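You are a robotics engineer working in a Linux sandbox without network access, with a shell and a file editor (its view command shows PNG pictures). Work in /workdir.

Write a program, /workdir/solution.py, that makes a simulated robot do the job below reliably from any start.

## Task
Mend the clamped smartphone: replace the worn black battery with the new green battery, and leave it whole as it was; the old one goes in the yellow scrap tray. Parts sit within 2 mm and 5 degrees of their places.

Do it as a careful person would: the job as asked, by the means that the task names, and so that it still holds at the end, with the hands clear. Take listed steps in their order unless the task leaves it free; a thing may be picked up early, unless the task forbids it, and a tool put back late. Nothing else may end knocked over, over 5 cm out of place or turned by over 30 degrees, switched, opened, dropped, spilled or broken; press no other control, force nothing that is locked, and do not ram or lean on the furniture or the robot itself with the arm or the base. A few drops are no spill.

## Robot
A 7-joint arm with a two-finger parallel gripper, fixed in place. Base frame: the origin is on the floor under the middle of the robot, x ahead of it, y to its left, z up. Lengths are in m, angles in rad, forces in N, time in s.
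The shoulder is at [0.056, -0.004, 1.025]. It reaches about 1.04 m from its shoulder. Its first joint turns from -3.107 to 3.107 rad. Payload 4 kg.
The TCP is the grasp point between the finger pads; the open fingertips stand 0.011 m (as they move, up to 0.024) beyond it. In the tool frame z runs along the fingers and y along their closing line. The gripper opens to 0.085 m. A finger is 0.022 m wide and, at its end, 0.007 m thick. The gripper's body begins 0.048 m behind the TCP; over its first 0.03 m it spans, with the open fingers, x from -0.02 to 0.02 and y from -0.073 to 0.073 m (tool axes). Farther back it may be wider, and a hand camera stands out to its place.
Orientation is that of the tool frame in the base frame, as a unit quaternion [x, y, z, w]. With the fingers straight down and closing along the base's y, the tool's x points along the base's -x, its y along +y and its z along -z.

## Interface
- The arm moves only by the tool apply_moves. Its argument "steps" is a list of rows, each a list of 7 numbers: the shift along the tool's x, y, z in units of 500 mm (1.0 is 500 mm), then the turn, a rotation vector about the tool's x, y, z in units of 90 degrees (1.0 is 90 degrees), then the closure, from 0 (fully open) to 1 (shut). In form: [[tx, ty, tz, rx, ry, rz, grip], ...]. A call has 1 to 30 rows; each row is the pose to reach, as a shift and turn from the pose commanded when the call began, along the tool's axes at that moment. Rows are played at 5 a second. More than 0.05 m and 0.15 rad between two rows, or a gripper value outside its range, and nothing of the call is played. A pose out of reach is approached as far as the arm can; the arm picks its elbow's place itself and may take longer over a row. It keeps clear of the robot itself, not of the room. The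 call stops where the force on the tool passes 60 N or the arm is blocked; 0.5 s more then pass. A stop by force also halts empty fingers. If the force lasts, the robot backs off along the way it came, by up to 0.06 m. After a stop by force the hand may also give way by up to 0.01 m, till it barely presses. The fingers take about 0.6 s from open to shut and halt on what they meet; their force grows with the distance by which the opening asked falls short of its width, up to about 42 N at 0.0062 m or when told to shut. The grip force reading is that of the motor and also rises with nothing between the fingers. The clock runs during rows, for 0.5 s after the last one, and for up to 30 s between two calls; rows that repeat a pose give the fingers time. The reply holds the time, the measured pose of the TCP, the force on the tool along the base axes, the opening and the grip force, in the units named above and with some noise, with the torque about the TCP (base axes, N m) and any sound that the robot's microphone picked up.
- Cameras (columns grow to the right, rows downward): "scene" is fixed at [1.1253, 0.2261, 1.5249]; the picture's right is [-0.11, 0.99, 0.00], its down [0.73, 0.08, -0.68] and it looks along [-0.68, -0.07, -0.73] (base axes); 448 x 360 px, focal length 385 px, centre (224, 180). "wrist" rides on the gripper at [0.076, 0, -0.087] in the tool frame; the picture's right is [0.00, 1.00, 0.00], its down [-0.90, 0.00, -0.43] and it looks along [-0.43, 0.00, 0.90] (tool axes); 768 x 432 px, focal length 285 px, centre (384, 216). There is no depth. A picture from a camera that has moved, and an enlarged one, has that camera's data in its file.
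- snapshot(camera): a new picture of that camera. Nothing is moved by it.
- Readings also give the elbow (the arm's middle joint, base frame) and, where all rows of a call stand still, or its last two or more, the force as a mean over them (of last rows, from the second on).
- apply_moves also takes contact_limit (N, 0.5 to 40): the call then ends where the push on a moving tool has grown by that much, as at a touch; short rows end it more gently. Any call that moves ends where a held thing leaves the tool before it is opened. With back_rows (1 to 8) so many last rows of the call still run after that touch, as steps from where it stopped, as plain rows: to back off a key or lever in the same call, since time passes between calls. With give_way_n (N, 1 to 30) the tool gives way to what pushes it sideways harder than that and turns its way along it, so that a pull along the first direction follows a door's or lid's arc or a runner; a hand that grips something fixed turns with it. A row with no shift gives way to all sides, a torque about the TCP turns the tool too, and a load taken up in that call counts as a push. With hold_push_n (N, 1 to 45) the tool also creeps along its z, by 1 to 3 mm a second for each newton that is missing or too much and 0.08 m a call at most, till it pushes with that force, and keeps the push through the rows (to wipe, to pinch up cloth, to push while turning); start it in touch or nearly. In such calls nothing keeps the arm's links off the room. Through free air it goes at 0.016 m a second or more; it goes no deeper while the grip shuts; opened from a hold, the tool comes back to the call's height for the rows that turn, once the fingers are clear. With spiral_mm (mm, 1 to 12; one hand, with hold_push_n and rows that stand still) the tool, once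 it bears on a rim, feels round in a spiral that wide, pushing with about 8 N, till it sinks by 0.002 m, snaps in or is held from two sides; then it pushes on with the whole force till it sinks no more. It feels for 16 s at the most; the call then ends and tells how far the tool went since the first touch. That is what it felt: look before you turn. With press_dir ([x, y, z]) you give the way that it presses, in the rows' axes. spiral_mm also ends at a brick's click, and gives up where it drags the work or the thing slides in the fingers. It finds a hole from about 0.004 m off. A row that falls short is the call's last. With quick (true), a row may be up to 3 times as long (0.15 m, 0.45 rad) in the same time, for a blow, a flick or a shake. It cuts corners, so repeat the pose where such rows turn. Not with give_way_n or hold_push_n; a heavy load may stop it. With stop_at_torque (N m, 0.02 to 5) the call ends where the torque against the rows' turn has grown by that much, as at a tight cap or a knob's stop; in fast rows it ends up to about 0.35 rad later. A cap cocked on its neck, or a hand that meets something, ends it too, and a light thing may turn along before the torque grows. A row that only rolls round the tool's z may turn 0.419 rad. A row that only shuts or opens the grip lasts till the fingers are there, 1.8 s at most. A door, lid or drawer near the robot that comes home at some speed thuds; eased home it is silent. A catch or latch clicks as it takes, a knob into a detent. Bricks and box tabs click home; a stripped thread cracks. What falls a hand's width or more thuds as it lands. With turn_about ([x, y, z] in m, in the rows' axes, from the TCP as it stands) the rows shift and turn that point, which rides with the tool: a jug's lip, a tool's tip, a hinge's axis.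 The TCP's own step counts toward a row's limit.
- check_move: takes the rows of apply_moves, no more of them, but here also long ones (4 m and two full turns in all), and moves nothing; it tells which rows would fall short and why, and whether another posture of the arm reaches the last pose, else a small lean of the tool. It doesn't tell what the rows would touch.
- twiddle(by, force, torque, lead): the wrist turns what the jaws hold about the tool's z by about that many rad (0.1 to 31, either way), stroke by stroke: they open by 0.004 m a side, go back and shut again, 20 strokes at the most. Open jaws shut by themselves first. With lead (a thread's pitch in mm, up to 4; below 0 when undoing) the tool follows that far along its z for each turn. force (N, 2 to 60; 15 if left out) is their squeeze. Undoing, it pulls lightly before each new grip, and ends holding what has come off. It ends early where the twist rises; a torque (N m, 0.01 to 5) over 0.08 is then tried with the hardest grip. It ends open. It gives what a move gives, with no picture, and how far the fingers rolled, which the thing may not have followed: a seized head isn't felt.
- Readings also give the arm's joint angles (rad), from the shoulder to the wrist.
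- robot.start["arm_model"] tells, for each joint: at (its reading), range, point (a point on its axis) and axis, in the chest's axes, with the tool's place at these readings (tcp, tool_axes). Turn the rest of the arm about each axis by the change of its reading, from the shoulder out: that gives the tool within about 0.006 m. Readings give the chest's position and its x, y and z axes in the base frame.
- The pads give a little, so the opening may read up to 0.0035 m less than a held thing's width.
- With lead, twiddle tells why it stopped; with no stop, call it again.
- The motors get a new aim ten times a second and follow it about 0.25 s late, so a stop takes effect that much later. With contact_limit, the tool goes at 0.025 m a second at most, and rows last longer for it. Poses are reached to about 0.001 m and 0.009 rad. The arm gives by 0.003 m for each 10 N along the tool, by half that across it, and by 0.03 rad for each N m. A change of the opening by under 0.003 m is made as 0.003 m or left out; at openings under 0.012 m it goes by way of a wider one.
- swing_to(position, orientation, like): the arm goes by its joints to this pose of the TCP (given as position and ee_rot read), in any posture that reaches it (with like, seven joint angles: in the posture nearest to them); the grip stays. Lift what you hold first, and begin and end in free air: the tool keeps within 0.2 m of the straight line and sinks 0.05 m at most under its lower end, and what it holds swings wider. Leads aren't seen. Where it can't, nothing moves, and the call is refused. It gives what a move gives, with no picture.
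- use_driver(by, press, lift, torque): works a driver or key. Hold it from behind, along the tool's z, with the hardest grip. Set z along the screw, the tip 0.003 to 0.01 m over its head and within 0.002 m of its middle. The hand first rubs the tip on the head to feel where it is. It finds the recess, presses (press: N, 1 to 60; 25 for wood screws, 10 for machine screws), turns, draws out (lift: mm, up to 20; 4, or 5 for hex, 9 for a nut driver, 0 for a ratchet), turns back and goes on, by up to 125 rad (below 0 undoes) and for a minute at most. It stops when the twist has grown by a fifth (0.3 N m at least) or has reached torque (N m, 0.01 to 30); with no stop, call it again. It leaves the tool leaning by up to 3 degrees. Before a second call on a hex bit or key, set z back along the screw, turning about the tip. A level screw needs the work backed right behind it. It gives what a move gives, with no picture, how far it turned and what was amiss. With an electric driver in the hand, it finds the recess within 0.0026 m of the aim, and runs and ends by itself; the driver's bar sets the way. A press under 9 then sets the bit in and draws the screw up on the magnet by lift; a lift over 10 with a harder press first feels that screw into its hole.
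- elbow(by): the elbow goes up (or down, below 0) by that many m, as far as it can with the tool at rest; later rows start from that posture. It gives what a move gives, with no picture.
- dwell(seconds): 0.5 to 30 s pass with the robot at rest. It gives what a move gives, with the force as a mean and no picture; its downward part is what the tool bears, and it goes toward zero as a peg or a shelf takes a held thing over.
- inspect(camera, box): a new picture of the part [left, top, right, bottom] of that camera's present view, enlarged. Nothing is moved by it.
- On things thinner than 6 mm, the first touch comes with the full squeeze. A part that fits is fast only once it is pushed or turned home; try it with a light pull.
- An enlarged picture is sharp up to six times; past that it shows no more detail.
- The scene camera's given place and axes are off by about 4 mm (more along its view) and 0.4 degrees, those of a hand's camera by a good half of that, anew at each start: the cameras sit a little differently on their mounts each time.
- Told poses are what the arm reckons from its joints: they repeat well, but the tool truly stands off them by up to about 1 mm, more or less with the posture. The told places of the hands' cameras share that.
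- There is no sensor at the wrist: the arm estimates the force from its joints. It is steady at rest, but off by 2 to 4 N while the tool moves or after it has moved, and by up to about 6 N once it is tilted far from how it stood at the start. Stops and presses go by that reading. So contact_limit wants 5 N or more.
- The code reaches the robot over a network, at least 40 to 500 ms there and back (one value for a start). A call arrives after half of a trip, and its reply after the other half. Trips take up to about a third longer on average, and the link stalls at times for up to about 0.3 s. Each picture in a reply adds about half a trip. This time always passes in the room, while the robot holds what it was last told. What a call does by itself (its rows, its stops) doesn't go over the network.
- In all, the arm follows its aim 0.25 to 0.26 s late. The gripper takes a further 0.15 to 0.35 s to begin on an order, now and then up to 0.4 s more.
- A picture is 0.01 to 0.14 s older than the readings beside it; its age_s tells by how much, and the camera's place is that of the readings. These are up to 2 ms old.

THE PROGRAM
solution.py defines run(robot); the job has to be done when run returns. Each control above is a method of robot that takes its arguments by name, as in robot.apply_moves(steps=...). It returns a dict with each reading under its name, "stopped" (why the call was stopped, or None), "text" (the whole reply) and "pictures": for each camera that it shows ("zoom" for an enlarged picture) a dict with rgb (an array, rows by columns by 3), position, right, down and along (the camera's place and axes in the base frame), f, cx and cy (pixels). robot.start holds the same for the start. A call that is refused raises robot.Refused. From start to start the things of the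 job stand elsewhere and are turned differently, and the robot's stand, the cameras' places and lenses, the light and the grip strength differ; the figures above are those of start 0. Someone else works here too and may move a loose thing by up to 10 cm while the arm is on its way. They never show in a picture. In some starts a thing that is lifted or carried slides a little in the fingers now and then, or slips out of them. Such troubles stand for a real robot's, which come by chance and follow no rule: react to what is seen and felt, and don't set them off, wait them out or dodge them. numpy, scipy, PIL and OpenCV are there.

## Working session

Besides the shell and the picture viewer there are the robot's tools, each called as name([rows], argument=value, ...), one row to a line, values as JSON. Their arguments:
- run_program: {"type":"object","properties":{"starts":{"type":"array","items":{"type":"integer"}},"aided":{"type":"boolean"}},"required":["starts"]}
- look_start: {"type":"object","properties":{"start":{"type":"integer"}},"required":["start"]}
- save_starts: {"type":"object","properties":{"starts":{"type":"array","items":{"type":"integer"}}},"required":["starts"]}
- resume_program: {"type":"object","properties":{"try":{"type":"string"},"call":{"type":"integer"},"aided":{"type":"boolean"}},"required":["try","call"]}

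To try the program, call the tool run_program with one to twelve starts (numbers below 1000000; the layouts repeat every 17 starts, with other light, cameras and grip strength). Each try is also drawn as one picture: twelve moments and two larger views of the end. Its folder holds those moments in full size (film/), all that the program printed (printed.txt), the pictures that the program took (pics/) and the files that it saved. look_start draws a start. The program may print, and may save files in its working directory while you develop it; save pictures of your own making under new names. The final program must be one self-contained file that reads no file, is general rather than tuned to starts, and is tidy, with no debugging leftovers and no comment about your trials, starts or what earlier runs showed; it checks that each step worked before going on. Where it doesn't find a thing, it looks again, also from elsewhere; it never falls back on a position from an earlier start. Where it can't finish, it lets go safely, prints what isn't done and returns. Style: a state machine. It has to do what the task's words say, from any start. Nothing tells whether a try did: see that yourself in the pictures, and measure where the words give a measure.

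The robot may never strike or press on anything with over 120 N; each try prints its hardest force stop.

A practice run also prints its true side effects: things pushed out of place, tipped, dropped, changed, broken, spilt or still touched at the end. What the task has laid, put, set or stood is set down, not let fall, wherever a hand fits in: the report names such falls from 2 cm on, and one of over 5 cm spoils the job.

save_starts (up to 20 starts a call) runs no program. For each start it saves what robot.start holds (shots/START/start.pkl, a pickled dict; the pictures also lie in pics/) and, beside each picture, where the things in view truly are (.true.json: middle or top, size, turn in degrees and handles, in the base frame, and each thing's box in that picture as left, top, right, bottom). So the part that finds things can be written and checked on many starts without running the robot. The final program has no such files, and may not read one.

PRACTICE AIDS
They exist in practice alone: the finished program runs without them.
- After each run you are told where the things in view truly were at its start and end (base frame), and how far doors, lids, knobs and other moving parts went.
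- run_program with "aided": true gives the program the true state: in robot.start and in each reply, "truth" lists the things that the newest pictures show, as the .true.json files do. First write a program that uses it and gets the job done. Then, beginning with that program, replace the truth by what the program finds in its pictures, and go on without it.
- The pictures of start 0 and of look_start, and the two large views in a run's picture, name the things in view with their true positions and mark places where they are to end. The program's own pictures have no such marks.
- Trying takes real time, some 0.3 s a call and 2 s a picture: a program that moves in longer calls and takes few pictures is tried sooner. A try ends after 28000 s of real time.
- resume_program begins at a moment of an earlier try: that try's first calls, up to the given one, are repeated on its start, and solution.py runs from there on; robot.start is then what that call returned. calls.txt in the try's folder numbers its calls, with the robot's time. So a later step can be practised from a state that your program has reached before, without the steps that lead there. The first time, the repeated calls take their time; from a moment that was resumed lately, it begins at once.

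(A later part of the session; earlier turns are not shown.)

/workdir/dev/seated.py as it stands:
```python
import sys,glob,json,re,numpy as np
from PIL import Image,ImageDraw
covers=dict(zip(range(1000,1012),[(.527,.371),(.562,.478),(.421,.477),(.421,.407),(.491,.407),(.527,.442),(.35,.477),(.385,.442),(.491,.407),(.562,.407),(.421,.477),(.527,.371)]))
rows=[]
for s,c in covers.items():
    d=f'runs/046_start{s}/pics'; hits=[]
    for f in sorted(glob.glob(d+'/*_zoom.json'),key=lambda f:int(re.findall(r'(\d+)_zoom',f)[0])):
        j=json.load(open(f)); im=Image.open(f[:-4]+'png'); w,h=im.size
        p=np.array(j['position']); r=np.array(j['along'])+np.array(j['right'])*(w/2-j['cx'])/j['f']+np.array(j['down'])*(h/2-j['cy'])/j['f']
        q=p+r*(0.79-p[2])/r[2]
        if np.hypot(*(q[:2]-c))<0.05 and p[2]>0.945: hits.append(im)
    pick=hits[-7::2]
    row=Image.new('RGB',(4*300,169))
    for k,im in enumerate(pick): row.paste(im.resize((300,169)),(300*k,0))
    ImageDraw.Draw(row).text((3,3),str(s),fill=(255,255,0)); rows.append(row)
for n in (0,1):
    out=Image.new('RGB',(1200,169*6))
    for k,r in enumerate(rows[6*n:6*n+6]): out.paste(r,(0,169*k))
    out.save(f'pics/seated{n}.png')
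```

View /workdir/pics/seated0.png

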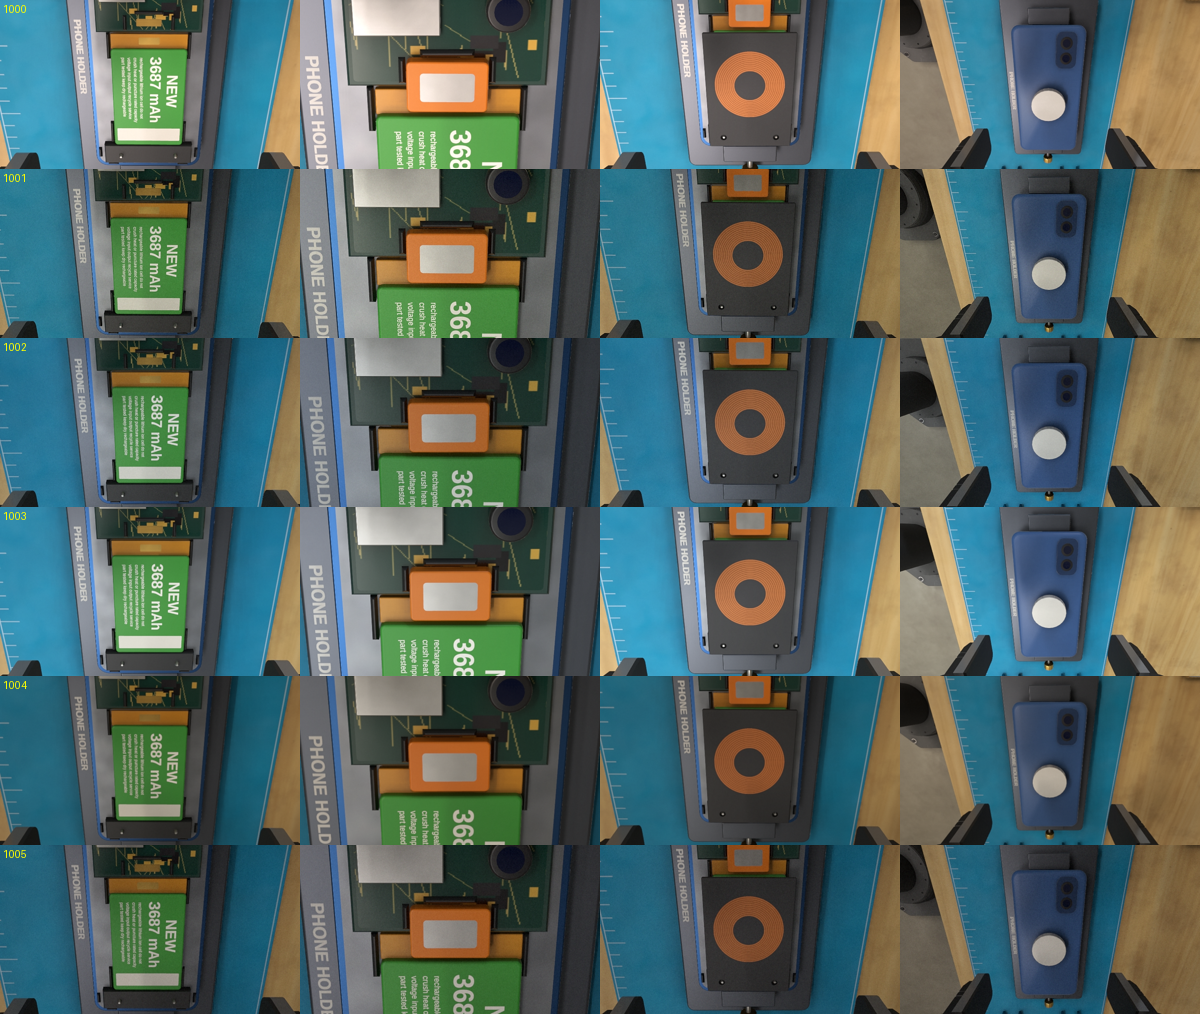

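View /workdir/pics/seated1.png

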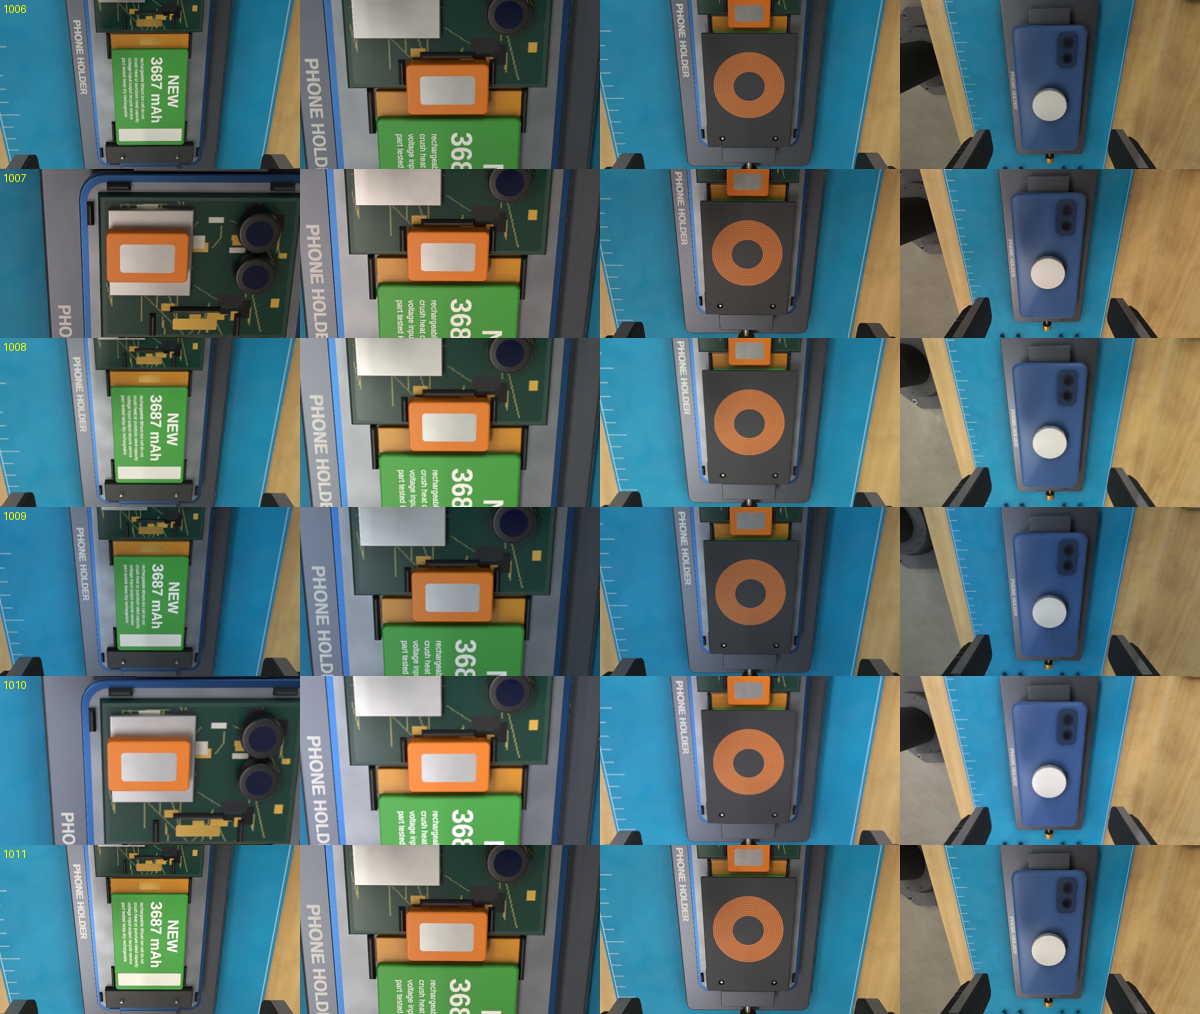

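run_program(starts=[1012,1013,1014,1015,1016,52347,208811,377002,490163,615430,774219,931586], aided=false)

```text
start 1012: the program ran to its end; ended at 549 s after 425 calls; force stops 0; side effects: none; picture: runs/047_start1012/film.png
truly, at the start (base frame, m): new green battery middle [0.55, 0.254, 0.764], turned -31.0 degrees; phone back cover middle [0.456, 0.371, 0.797], turned -45.0 degrees; yellow scrap tray top [0.632, 0.178, 0.766], turned -48.0 degrees; scrap tray middle [0.632, 0.178, 0.772], turned -48.0 degrees
truly, at the end (base frame, m): phone back cover middle [0.456, 0.371, 0.797], turned -45.0 degrees; worn black battery middle [0.632, 0.178, 0.768], turned -48.0 degrees; yellow scrap tray top [0.632, 0.178, 0.766], turned -48.0 degrees; scrap tray middle [0.632, 0.178, 0.772], turned -48.0 degrees; phone leaflet middle [0.798, 0.018, 0.829], turned -46.0 degrees; screen cloth middle [0.92, 0.21, 0.761], its own corners [[0.812, 0.208, 0.761], [0.919, 0.106, 0.761], [1.023, 0.21, 0.761], [0.916, 0.312, 0.761]], 100% lying open; water bottle cap middle [1.008, 0.096, 0.927], turned -45.0 degrees; water bottle middle [1.008, 0.096, 0.846], turned -45.0 degrees; UV lamp drawer middle [0.909, 0.464, 0.78], slid to 0.0 (shut 0.0, open 0.165); UV curing lamp middle [0.933, 0.488, 0.812], turned -45.0 degrees
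truly, parts that move: warming plate switch turns from -14 (shut) to 14 (open) degrees: -14 at the start, -14 to -14 on the way, -14 at the end; warming plate dial turns from 0 (shut) to 180 (open) degrees: 0 at the start, 0 to 0 on the way, 0 at the end; tester contact lid turns from 0 (shut) to 105 (open) degrees: -0 at the start, -0 to -0 on the way, -0 at the end; tester charge key slides from 0 (shut) to 1 (open) mm: -0 at the start, -0 to -0 on the way, -0 at the end; battery tester switch turns from -14 (shut) to 14 (open) degrees: -14 at the start, -14 to -14 on the way, -14 at the end; UV lamp drawer slides from 0 (shut) to 165 (open) mm: 0 at the start, 0 to 0 on the way, 0 at the end; bit case lid turns from 0 (shut) to 120 (open) degrees: -0 at the start, -0 to -0 on the way, -0 at the end
Done: the new battery is in, the phone is whole, the worn battery is in the scrap tray.

start 1013: the program ran to its end; ended at 570 s after 408 calls; force stops 0; side effects: none; picture: runs/047_start1013/film.png
truly, at the start (base frame, m): new green battery middle [0.544, 0.313, 0.769], turned -48.0 degrees; phone back cover middle [0.456, 0.442, 0.797], turned -45.0 degrees; yellow scrap tray top [0.646, 0.248, 0.766], turned -43.0 degrees; scrap tray middle [0.646, 0.248, 0.772], turned -43.0 degrees
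truly, at the end (base frame, m): phone back cover middle [0.456, 0.442, 0.797], turned -45.0 degrees; worn black battery middle [0.646, 0.25, 0.768], turned -42.0 degrees; yellow scrap tray top [0.646, 0.248, 0.766], turned -43.0 degrees; scrap tray middle [0.646, 0.248, 0.772], turned -43.0 degrees; phone leaflet middle [0.803, 0.098, 0.829], turned -45.0 degrees; screen cloth middle [0.92, 0.28, 0.761], its own corners [[0.812, 0.278, 0.761], [0.919, 0.176, 0.761], [1.023, 0.28, 0.761], [0.916, 0.382, 0.761]], 100% lying open; water bottle cap middle [1.008, 0.166, 0.927], turned -45.0 degrees; water bottle middle [1.008, 0.166, 0.846], turned -45.0 degrees; UV lamp drawer middle [0.909, 0.534, 0.78], slid to 0.0 (shut 0.0, open 0.165); UV curing lamp middle [0.933, 0.559, 0.812], turned -45.0 degrees
truly, parts that move: tester charge key slides from 0 (shut) to 1 (open) mm: -0 at the start, -0 to -0 on the way, -0 at the end; battery tester switch turns from -14 (shut) to 14 (open) degrees: -14 at the start, -14 to -14 on the way, -14 at the end; warming plate switch turns from -14 (shut) to 14 (open) degrees: -14 at the start, -14 to -14 on the way, -14 at the end; tester contact lid turns from 0 (shut) to 105 (open) degrees: -0 at the start, -0 to -0 on the way, -0 at the end; UV lamp drawer slides from 0 (shut) to 165 (open) mm: 0 at the start, 0 to 0 on the way, 0 at the end; UV lamp start key slides from 0 (shut) to 1 (open) mm: -0 at the start, -0 to -0 on the way, -0 at the end
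Done: the new battery is in, the phone is whole, the worn battery is in the scrap tray.

start 1014: the program ran to its end; ended at 493 s after 417 calls; force stops 0; side effects: none; picture: runs/047_start1014/film.png
truly, at the start (base frame, m): new green battery middle [0.51, 0.291, 0.764], turned -49.0 degrees; phone back cover middle [0.421, 0.407, 0.797], turned -45.0 degrees; yellow scrap tray top [0.588, 0.202, 0.766], turned -45.0 degrees; scrap tray middle [0.588, 0.202, 0.772], turned -45.0 degrees
truly, at the end (base frame, m): phone back cover middle [0.421, 0.407, 0.797], turned -45.0 degrees; worn black battery middle [0.588, 0.203, 0.768], turned -45.0 degrees; yellow scrap tray top [0.588, 0.202, 0.766], turned -45.0 degrees; scrap tray middle [0.588, 0.202, 0.772], turned -45.0 degrees; phone leaflet middle [0.767, 0.059, 0.829], turned -47.0 degrees; screen cloth middle [0.884, 0.245, 0.761], its own corners [[0.777, 0.243, 0.761], [0.884, 0.141, 0.761], [0.988, 0.246, 0.761], [0.881, 0.347, 0.761]], 100% lying open; UV lamp start key middle [0.873, 0.397, 0.842], slid to -0.0 (shut 0.0, open 0.001); battery tester switch middle [0.684, 0.543, 0.786], turned to -14.0 degrees (shut -14.0, open 14.0); water bottle cap middle [0.972, 0.131, 0.927], turned -45.0 degrees; water bottle middle [0.972, 0.131, 0.846], turned -45.0 degrees; UV lamp drawer middle [0.873, 0.499, 0.78], slid to 0.0 (shut 0.0, open 0.165)
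truly, parts that move: tester charge key slides from 0 (shut) to 1 (open) mm: -0 at the start, -0 to -0 on the way, -0 at the end; battery tester switch turns from -14 (shut) to 14 (open) degrees: -14 at the start, -14 to -14 on the way, -14 at the end; warming plate switch turns from -14 (shut) to 14 (open) degrees: -14 at the start, -14 to -14 on the way, -14 at the end; warming plate dial turns from 0 (shut) to 180 (open) degrees: 0 at the start, 0 to 0 on the way, 0 at the end; tester contact lid turns from 0 (shut) to 105 (open) degrees: -0 at the start, -0 to -0 on the way, -0 at the end; UV lamp start key slides from 0 (shut) to 1 (open) mm: -0 at the start, -0 to -0 on the way, -0 at the end; UV lamp drawer slides from 0 (shut) to 165 (open) mm: 0 at the start, 0 to 0 on the way, 0 at the end; bit case lid turns from 0 (shut) to 120 (open) degrees: -0 at the start, -0 to -0 on the way, -0 at the end
Done: the new battery is in, the phone is whole, the worn battery is in the scrap tray.

start 1015: the program ran to its end; ended at 574 s after 459 calls; force stops 0; side effects: none; picture: runs/047_start1015/film.png
truly, at the start (base frame, m): new green battery middle [0.649, 0.259, 0.769], turned -63.0 degrees; phone back cover middle [0.527, 0.371, 0.797], turned -45.0 degrees; yellow scrap tray top [0.704, 0.162, 0.766], turned -44.0 degrees; scrap tray middle [0.704, 0.162, 0.772], turned -44.0 degrees
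truly, at the end (base frame, m): phone back cover middle [0.527, 0.371, 0.797], turned -45.0 degrees; worn black battery middle [0.704, 0.163, 0.768], turned -44.0 degrees; yellow scrap tray top [0.704, 0.162, 0.766], turned -44.0 degrees; scrap tray middle [0.704, 0.162, 0.772], turned -44.0 degrees; phone leaflet middle [0.873, 0.028, 0.829], turned -45.0 degrees; screen cloth middle [0.99, 0.21, 0.761], its own corners [[0.883, 0.208, 0.761], [0.99, 0.106, 0.761], [1.094, 0.21, 0.761], [0.987, 0.312, 0.761]], 100% lying open; water bottle cap middle [1.078, 0.096, 0.927], turned -45.0 degrees; water bottle middle [1.078, 0.096, 0.846], turned -45.0 degrees; UV lamp drawer middle [0.98, 0.464, 0.78], slid to 0.0 (shut 0.0, open 0.165)
truly, parts that move: warming plate switch turns from -14 (shut) to 14 (open) degrees: -14 at the start, -14 to -14 on the way, -14 at the end; warming plate dial turns from 0 (shut) to 180 (open) degrees: 0 at the start, 0 to 0 on the way, 0 at the end; tester charge key slides from 0 (shut) to 1 (open) mm: -0 at the start, -0 to -0 on the way, -0 at the end; battery tester switch turns from -14 (shut) to 14 (open) degrees: -14 at the start, -14 to -14 on the way, -14 at the end; UV lamp drawer slides from 0 (shut) to 165 (open) mm: 0 at the start, 0 to 0 on the way, 0 at the end; UV lamp start key slides from 0 (shut) to 1 (open) mm: -0 at the start, -0 to -0 on the way, -0 at the end
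new battery: it slipped out of the fingers
Done: the new battery is in, the phone is whole, the worn battery is in the scrap tray.

start 1016: the program ran to its end; ended at 482 s after 431 calls; force stops 0; side effects: none; picture: runs/047_start1016/film.png
truly, at the start (base frame, m): new green battery middle [0.53, 0.283, 0.771], turned -45.0 degrees; phone back cover middle [0.456, 0.442, 0.797], turned -45.0 degrees; yellow scrap tray top [0.642, 0.252, 0.766], turned -43.0 degrees
truly, at the end (base frame, m): phone back cover middle [0.456, 0.442, 0.797], turned -45.0 degrees; worn black battery middle [0.641, 0.252, 0.768], turned -43.0 degrees; yellow scrap tray top [0.642, 0.252, 0.766], turned -43.0 degrees; scrap tray middle [0.642, 0.252, 0.772], turned -43.0 degrees; phone leaflet middle [0.803, 0.099, 0.829], turned -45.0 degrees; screen cloth middle [0.92, 0.28, 0.761], its own corners [[0.812, 0.278, 0.761], [0.919, 0.177, 0.761], [1.023, 0.281, 0.761], [0.916, 0.383, 0.761]], 100% lying open; battery tester switch middle [0.719, 0.578, 0.786], turned to -14.0 degrees (shut -14.0, open 14.0); water bottle cap middle [1.008, 0.167, 0.927], turned -45.0 degrees; water bottle middle [1.008, 0.167, 0.846], turned -45.0 degrees; UV lamp drawer middle [0.909, 0.535, 0.78], slid to 0.0 (shut 0.0, open 0.165); UV curing lamp middle [0.933, 0.559, 0.812], turned -45.0 degrees
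truly, parts that move: battery tester switch turns from -14 (shut) to 14 (open) degrees: -14 at the start, -14 to -14 on the way, -14 at the end; tester charge key slides from 0 (shut) to 1 (open) mm: -0 at the start, -0 to -0 on the way, -0 at the end; warming plate switch turns from -14 (shut) to 14 (open) degrees: -14 at the start, -14 to -14 on the way, -14 at the end; tester contact lid turns from 0 (shut) to 105 (open) degrees: -0 at the start, -0 to -0 on the way, -0 at the end; UV lamp drawer slides from 0 (shut) to 165 (open) mm: 0 at the start, 0 to 0 on the way, 0 at the end; UV lamp start key slides from 0 (shut) to 1 (open) mm: -0 at the start, -0 to -0 on the way, -0 at the end
coil plate: it slipped out of the fingers
Done: the new battery is in, the phone is whole, the worn battery is in the scrap tray.

start 52347: the program ran to its end; ended at 477 s after 414 calls; force stops 0; side effects: none; picture: runs/047_start52347/film.png
truly, at the start (base frame, m): new green battery middle [0.491, 0.295, 0.769], turned -45.0 degrees; phone back cover middle [0.385, 0.442, 0.797], turned -45.0 degrees; yellow scrap tray top [0.566, 0.235, 0.766], turned -46.0 degrees
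truly, at the end (base frame, m): phone back cover middle [0.385, 0.442, 0.797], turned -45.0 degrees; worn black battery middle [0.567, 0.236, 0.768], turned -46.0 degrees; yellow scrap tray top [0.566, 0.235, 0.766], turned -46.0 degrees; scrap tray middle [0.566, 0.235, 0.772], turned -46.0 degrees; phone leaflet middle [0.723, 0.088, 0.829], turned -46.0 degrees; screen cloth middle [0.849, 0.28, 0.761], its own corners [[0.741, 0.278, 0.761], [0.848, 0.177, 0.761], [0.952, 0.281, 0.761], [0.845, 0.383, 0.761]], 100% lying open; water bottle cap middle [0.937, 0.167, 0.927], turned -45.0 degrees; water bottle middle [0.937, 0.167, 0.846], turned -45.0 degrees; UV lamp drawer middle [0.838, 0.535, 0.78], slid to 0.0 (shut 0.0, open 0.165)
truly, parts that move: tester charge key slides from 0 (shut) to 1 (open) mm: -0 at the start, -0 to -0 on the way, -0 at the end; battery tester switch turns from -14 (shut) to 14 (open) degrees: -14 at the start, -14 to -14 on the way, -14 at the end; warming plate dial turns from 0 (shut) to 180 (open) degrees: 0 at the start, 0 to 0 on the way, 0 at the end; warming plate switch turns from -14 (shut) to 14 (open) degrees: -14 at the start, -14 to -14 on the way, -14 at the end; tester contact lid turns from 0 (shut) to 105 (open) degrees: -0 at the start, -0 to -0 on the way, -0 at the end; UV lamp drawer slides from 0 (shut) to 165 (open) mm: 0 at the start, 0 to 0 on the way, 0 at the end; UV lamp start key slides from 0 (shut) to 1 (open) mm: -0 at the start, -0 to -0 on the way, -0 at the end
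Done: the new battery is in, the phone is whole, the worn battery is in the scrap tray.

start 208811: the program ran to its end; ended at 558 s after 408 calls; force stops 0; side effects: none; picture: runs/047_start208811/film.png
truly, at the start (base frame, m): new green battery middle [0.533, 0.32, 0.771], turned -47.0 degrees; phone back cover middle [0.421, 0.407, 0.797], turned -45.0 degrees; yellow scrap tray top [0.594, 0.211, 0.766], turned -45.0 degrees; scrap tray middle [0.594, 0.211, 0.772], turned -45.0 degrees; phone leaflet middle [0.767, 0.063, 0.829], turned -45.0 degrees
truly, at the end (base frame, m): phone back cover middle [0.421, 0.407, 0.797], turned -45.0 degrees; worn black battery middle [0.593, 0.212, 0.768], turned -45.0 degrees; yellow scrap tray top [0.594, 0.211, 0.766], turned -45.0 degrees; scrap tray middle [0.594, 0.211, 0.772], turned -45.0 degrees; phone leaflet middle [0.767, 0.063, 0.829], turned -45.0 degrees; screen cloth middle [0.884, 0.245, 0.761], its own corners [[0.777, 0.243, 0.761], [0.884, 0.141, 0.761], [0.988, 0.245, 0.761], [0.881, 0.347, 0.761]], 100% lying open; water bottle cap middle [0.972, 0.131, 0.927], turned -45.0 degrees; water bottle middle [0.972, 0.131, 0.846], turned -45.0 degrees; UV lamp drawer middle [0.874, 0.499, 0.78], slid to 0.0 (shut 0.0, open 0.165)
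truly, parts that move: tester charge key slides from 0 (shut) to 1 (open) mm: -0 at the start, -0 to -0 on the way, -0 at the end; battery tester switch turns from -14 (shut) to 14 (open) degrees: -14 at the start, -14 to -14 on the way, -14 at the end; tester contact lid turns from 0 (shut) to 105 (open) degrees: -0 at the start, -0 to -0 on the way, -0 at the end; warming plate switch turns from -14 (shut) to 14 (open) degrees: -14 at the start, -14 to -14 on the way, -14 at the end; warming plate dial turns from 0 (shut) to 180 (open) degrees: 0 at the start, 0 to 0 on the way, 0 at the end; UV lamp drawer slides from 0 (shut) to 165 (open) mm: 0 at the start, 0 to 0 on the way, 0 at the end; UV lamp start key slides from 0 (shut) to 1 (open) mm: -0 at the start, -0 to -0 on the way, -0 at the end
Done: the new battery is in, the phone is whole, the worn battery is in the scrap tray.

start 377002: the program ran to its end; ended at 600 s after 489 calls; force stops 0; side effects: none; picture: runs/047_start377002/film.png
truly, at the start (base frame, m): new green battery middle [0.544, 0.313, 0.769], turned -48.0 degrees; phone back cover middle [0.456, 0.442, 0.797], turned -45.0 degrees; yellow scrap tray top [0.646, 0.248, 0.766], turned -43.0 degrees
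truly, at the end (base frame, m): phone back cover middle [0.456, 0.442, 0.797], turned -45.0 degrees; worn black battery middle [0.645, 0.249, 0.768], turned -44.0 degrees; yellow scrap tray top [0.646, 0.248, 0.766], turned -43.0 degrees; scrap tray middle [0.646, 0.248, 0.772], turned -43.0 degrees; phone leaflet middle [0.803, 0.098, 0.829], turned -45.0 degrees; screen cloth middle [0.92, 0.28, 0.761], its own corners [[0.812, 0.278, 0.761], [0.919, 0.176, 0.761], [1.023, 0.28, 0.761], [0.916, 0.382, 0.761]], 100% lying open; UV lamp start key middle [0.909, 0.432, 0.842], slid to -0.0 (shut 0.0, open 0.001); battery tester switch middle [0.719, 0.578, 0.786], turned to -14.0 degrees (shut -14.0, open 14.0); water bottle cap middle [1.008, 0.166, 0.927], turned -45.0 degrees; water bottle middle [1.008, 0.166, 0.846], turned -45.0 degrees; UV lamp drawer middle [0.909, 0.534, 0.78], slid to 0.0 (shut 0.0, open 0.165); UV curing lamp middle [0.933, 0.559, 0.812], turned -45.0 degrees
truly, parts that move: battery tester switch turns from -14 (shut) to 14 (open) degrees: -14 at the start, -14 to -14 on the way, -14 at the end; warming plate switch turns from -14 (shut) to 14 (open) degrees: -14 at the start, -14 to -14 on the way, -14 at the end; warming plate dial turns from 0 (shut) to 180 (open) degrees: 0 at the start, 0 to 0 on the way, 0 at the end; tester charge key slides from 0 (shut) to 1 (open) mm: -0 at the start, -0 to -0 on the way, -0 at the end; tester contact lid turns from 0 (shut) to 105 (open) degrees: -0 at the start, -0 to -0 on the way, -0 at the end; UV lamp start key slides from 0 (shut) to 1 (open) mm: -0 at the start, -0 to -0 on the way, -0 at the end; UV lamp drawer slides from 0 (shut) to 165 (open) mm: 0 at the start, 0 to 0 on the way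, 0 at the end; bit case lid turns from 0 (shut) to 120 (open) degrees: -0 at the start, -0 to -0 on the way, -0 at the end
worn battery: it slipped out of the fingers
coil plate: it slipped out of the fingers
Done: the new battery is in, the phone is whole, the worn battery is in the scrap tray.

start 490163: the program ran to its end; ended at 462 s after 385 calls; force stops 0; side effects: none; picture: runs/047_start490163/film.png
truly, at the start (base frame, m): new green battery middle [0.674, 0.343, 0.771], turned -44.0 degrees; phone back cover middle [0.527, 0.442, 0.797], turned -45.0 degrees; yellow scrap tray top [0.715, 0.239, 0.766], turned -45.0 degrees; scrap tray middle [0.715, 0.239, 0.772], turned -45.0 degrees
truly, at the end (base frame, m): phone back cover middle [0.527, 0.442, 0.797], turned -45.0 degrees; worn black battery middle [0.715, 0.241, 0.768], turned -45.0 degrees; yellow scrap tray top [0.716, 0.239, 0.766], turned -45.0 degrees; scrap tray middle [0.716, 0.239, 0.772], turned -45.0 degrees; phone leaflet middle [0.868, 0.095, 0.829], turned -44.0 degrees; screen cloth middle [0.99, 0.28, 0.761], its own corners [[0.883, 0.279, 0.761], [0.99, 0.177, 0.761], [1.094, 0.281, 0.761], [0.987, 0.383, 0.761]], 100% lying open; battery tester switch middle [0.79, 0.578, 0.786], turned to -14.0 degrees (shut -14.0, open 14.0); water bottle middle [1.078, 0.167, 0.846], turned -45.0 degrees; UV lamp drawer middle [0.98, 0.535, 0.78], slid to 0.0 (shut 0.0, open 0.165); UV curing lamp middle [1.004, 0.559, 0.812], turned -45.0 degrees
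truly, parts that move: tester charge key slides from 0 (shut) to 1 (open) mm: -0 at the start, -0 to -0 on the way, -0 at the end; battery tester switch turns from -14 (shut) to 14 (open) degrees: -14 at the start, -14 to -14 on the way, -14 at the end; UV lamp drawer slides from 0 (shut) to 165 (open) mm: 0 at the start, 0 to 0 on the way, 0 at the end; UV lamp start key slides from 0 (shut) to 1 (open) mm: -0 at the start, -0 to -0 on the way, -0 at the end
Done: the new battery is in, the phone is whole, the worn battery is in the scrap tray.

start 615430: the program ran to its end; ended at 460 s after 376 calls; force stops 0; side effects: none; picture: runs/047_start615430/film.png
truly, at the start (base frame, m): new green battery middle [0.53, 0.283, 0.771], turned -45.0 degrees; phone back cover middle [0.456, 0.442, 0.797], turned -45.0 degrees; yellow scrap tray top [0.642, 0.252, 0.766], turned -43.0 degrees; scrap tray middle [0.642, 0.252, 0.772], turned -43.0 degrees; phone leaflet middle [0.803, 0.099, 0.829], turned -45.0 degrees
truly, at the end (base frame, m): phone back cover middle [0.456, 0.442, 0.797], turned -45.0 degrees; worn black battery middle [0.642, 0.253, 0.768], turned -43.0 degrees; yellow scrap tray top [0.642, 0.252, 0.766], turned -43.0 degrees; scrap tray middle [0.642, 0.252, 0.772], turned -43.0 degrees; phone leaflet middle [0.803, 0.099, 0.829], turned -45.0 degrees; screen cloth middle [0.92, 0.28, 0.761], its own corners [[0.812, 0.278, 0.761], [0.919, 0.177, 0.761], [1.023, 0.281, 0.761], [0.916, 0.383, 0.761]], 100% lying open; UV lamp start key middle [0.908, 0.432, 0.842], slid to -0.0 (shut 0.0, open 0.001); battery tester switch middle [0.719, 0.578, 0.786], turned to -14.0 degrees (shut -14.0, open 14.0); water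 bottle cap middle [1.008, 0.167, 0.927], turned -45.0 degrees; tester charge key middle [0.692, 0.606, 0.786], slid to -0.0 (shut 0.0, open 0.001); water bottle middle [1.008, 0.167, 0.846], turned -45.0 degrees; UV lamp drawer middle [0.909, 0.535, 0.78], slid to 0.0 (shut 0.0, open 0.165); UV curing lamp middle [0.933, 0.559, 0.812], turned -45.0 degrees
truly, parts that move: tester charge key slides from 0 (shut) to 1 (open) mm: -0 at the start, -0 to -0 on the way, -0 at the end; battery tester switch turns from -14 (shut) to 14 (open) degrees: -14 at the start, -14 to -14 on the way, -14 at the end; warming plate switch turns from -14 (shut) to 14 (open) degrees: -14 at the start, -14 to -14 on the way, -14 at the end; tester contact lid turns from 0 (shut) to 105 (open) degrees: -0 at the start, -0 to -0 on the way, -0 at the end; UV lamp start key slides from 0 (shut) to 1 (open) mm: -0 at the start, -0 to -0 on the way, -0 at the end; UV lamp drawer slides from 0 (shut) to 165 (open) mm: 0 at the start, 0 to 0 on the way, 0 at the end
Done: the new battery is in, the phone is whole, the worn battery is in the scrap tray.

start 774219: the program ran to its end; ended at 480 s after 418 calls; force stops 0; side effects: none; picture: runs/047_start774219/film.png
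truly, at the start (base frame, m): new green battery middle [0.563, 0.28, 0.77], turned -46.0 degrees; phone back cover middle [0.491, 0.407, 0.797], turned -45.0 degrees; yellow scrap tray top [0.667, 0.201, 0.766], turned -46.0 degrees
truly, at the end (base frame, m): phone back cover middle [0.491, 0.407, 0.797], turned -45.0 degrees; worn black battery middle [0.666, 0.201, 0.768], turned -47.0 degrees; yellow scrap tray top [0.667, 0.201, 0.766], turned -46.0 degrees; scrap tray middle [0.667, 0.201, 0.772], turned -46.0 degrees; phone leaflet middle [0.838, 0.063, 0.829], turned -45.0 degrees; screen cloth middle [0.955, 0.245, 0.761], its own corners [[0.847, 0.243, 0.761], [0.954, 0.141, 0.761], [1.058, 0.246, 0.761], [0.952, 0.347, 0.761]], 100% lying open; UV lamp start key middle [0.944, 0.397, 0.842], slid to -0.0 (shut 0.0, open 0.001); battery tester switch middle [0.754, 0.543, 0.786], turned to -14.0 degrees (shut -14.0, open 14.0); water bottle cap middle [1.043, 0.131, 0.927], turned -45.0 degrees; water bottle middle [1.043, 0.131, 0.846], turned -45.0 degrees; UV lamp drawer middle [0.944, 0.499, 0.78], slid to 0.0 (shut 0.0, open 0.165)
truly, parts that move: battery tester switch turns from -14 (shut) to 14 (open) degrees: -14 at the start, -14 to -14 on the way, -14 at the end; warming plate switch turns from -14 (shut) to 14 (open) degrees: -14 at the start, -14 to -14 on the way, -14 at the end; warming plate dial turns from 0 (shut) to 180 (open) degrees: 0 at the start, 0 to 0 on the way, 0 at the end; tester charge key slides from 0 (shut) to 1 (open) mm: -0 at the start, -0 to -0 on the way, -0 at the end; tester contact lid turns from 0 (shut) to 105 (open) degrees: -0 at the start, -0 to -0 on the way, -0 at the end; UV lamp start key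 slides from 0 (shut) to 1 (open) mm: -0 at the start, -0 to -0 on the way, -0 at the end; UV lamp drawer slides from 0 (shut) to 165 (open) mm: 0 at the start, 0 to 0 on the way, 0 at the end; bit case lid turns from 0 (shut) to 120 (open) degrees: -0 at the start, -0 to -0 on the way, -0 at the end
Done: the new battery is in, the phone is whole, the worn battery is in the scrap tray.

start 931586: the program ran to its end; ended at 522 s after 429 calls; force stops 0; side effects: none; picture: runs/047_start931586/film.png
truly, at the start (base frame, m): new green battery middle [0.451, 0.349, 0.768], turned -64.0 degrees; phone back cover middle [0.35, 0.477, 0.797], turned -45.0 degrees; yellow scrap tray top [0.545, 0.285, 0.766], turned -47.0 degrees
truly, at the end (base frame, m): phone back cover middle [0.35, 0.477, 0.797], turned -45.0 degrees; worn black battery middle [0.545, 0.286, 0.768], turned -47.0 degrees; yellow scrap tray top [0.545, 0.285, 0.766], turned -47.0 degrees; scrap tray middle [0.545, 0.285, 0.772], turned -47.0 degrees; phone leaflet middle [0.696, 0.134, 0.829], turned -45.0 degrees; screen cloth middle [0.814, 0.316, 0.761], its own corners [[0.706, 0.314, 0.761], [0.813, 0.212, 0.761], [0.917, 0.316, 0.761], [0.81, 0.418, 0.761]], 100% lying open; water bottle cap middle [0.901, 0.202, 0.927], turned -45.0 degrees; water bottle middle [0.901, 0.202, 0.846], turned -45.0 degrees; UV lamp drawer middle [0.803, 0.57, 0.78], slid to 0.0 (shut 0.0, open 0.165); UV curing lamp middle [0.827, 0.594, 0.812], turned -45.0 degrees
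truly, parts that move: tester charge key slides from 0 (shut) to 1 (open) mm: -0 at the start, -0 to -0 on the way, -0 at the end; battery tester switch turns from -14 (shut) to 14 (open) degrees: -14 at the start, -14 to -14 on the way, -14 at the end; warming plate dial turns from 0 (shut) to 180 (open) degrees: 0 at the start, 0 to 0 on the way, 0 at the end; warming plate switch turns from -14 (shut) to 14 (open) degrees: -14 at the start, -14 to -14 on the way, -14 at the end; tester contact lid turns from 0 (shut) to 105 (open) degrees: -0 at the start, -0 to -0 on the way, -0 at the end; UV lamp drawer slides from 0 (shut) to 165 (open) mm: 0 at the start, 0 to 0 on the way, 0 at the end; UV lamp start key slides from 0 (shut) to 1 (open) mm: -0 at the start, -0 to -0 on the way, -0 at the end
coil plate: it slipped out of the fingers
Done: the new battery is in, the phone is whole, the worn battery is in the scrap tray.
```

```bash
cd /workdir; python - <<'E'
s=open('dev/seated.py').read()
import re
s=re.sub(r"covers=.*\n","covers=dict(zip([1012,1013,1014,1015,1016,52347,208811,377002,490163,615430,774219,931586],[(.456,.371),(.456,.442),(.421,.407),(.527,.371),(.456,.442),(.385,.442),(.421,.407),(.456,.442),(.527,.442),(.456,.442),(.491,.407),(.35,.477)]))\n",s)
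s=s.replace('046_','047_').replace("seated{n}","seatedB{n}")
exec(s)
E
md5sum solution.py runs/046_start1000/solution.py runs/047_start931586/solution.py
echo "slips: $(cat runs/04[67]_*/printed.txt | grep -c slipped) in $(grep -l slipped runs/04[67]_*/printed.txt | wc -l) tries"; cat runs/04[67]_*/printed.txt | sort | uniq -c
```

```text
9d118fe48f0198c190fae2a298f51c17  solution.py
9d118fe48f0198c190fae2a298f51c17  runs/046_start1000/solution.py
9d118fe48f0198c190fae2a298f51c17  runs/047_start931586/solution.py
slips: 10 in 7 tries
     24 Done: the new battery is in, the phone is whole, the worn battery is in the scrap tray.
      2 back cover: it no longer seems to lie where it was seen
      1 back cover: it slipped out of the fingers
      5 coil plate: it slipped out of the fingers
      2 new battery: it slipped out of the fingers
      2 worn battery: it slipped out of the fingers
```

View /workdir/pics/seatedB0.png

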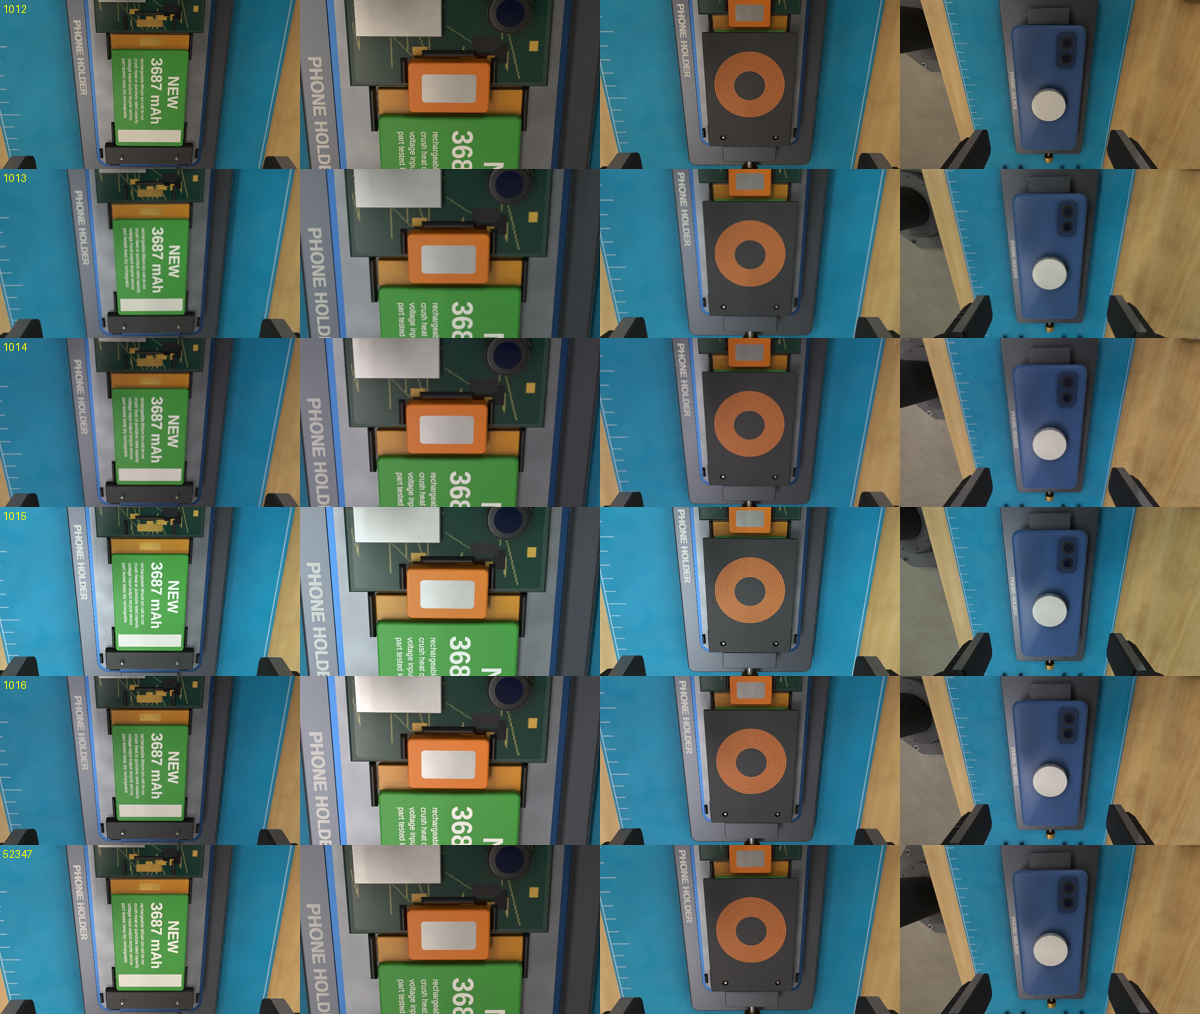

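View /workdir/pics/seatedB1.png

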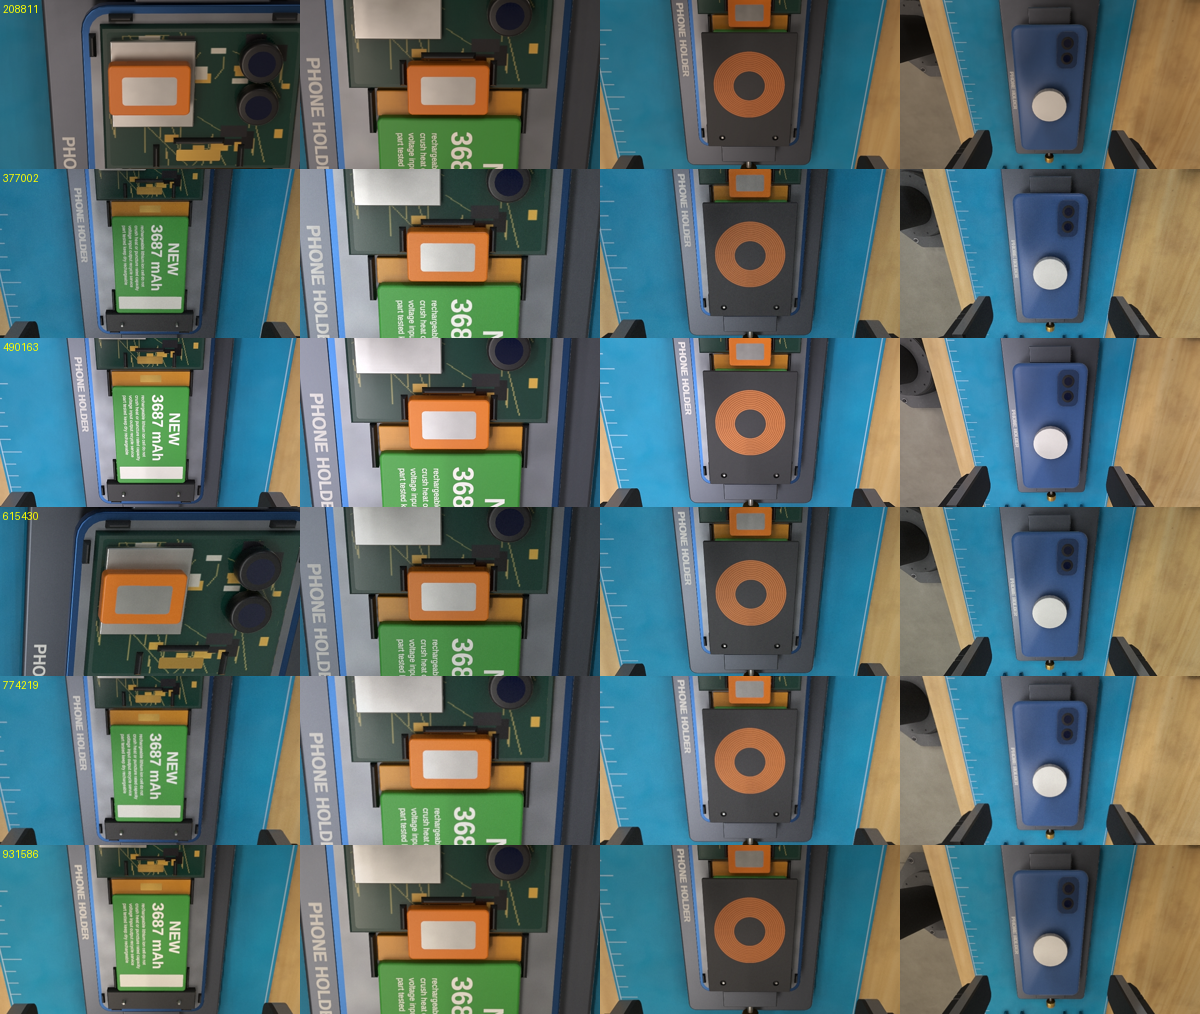

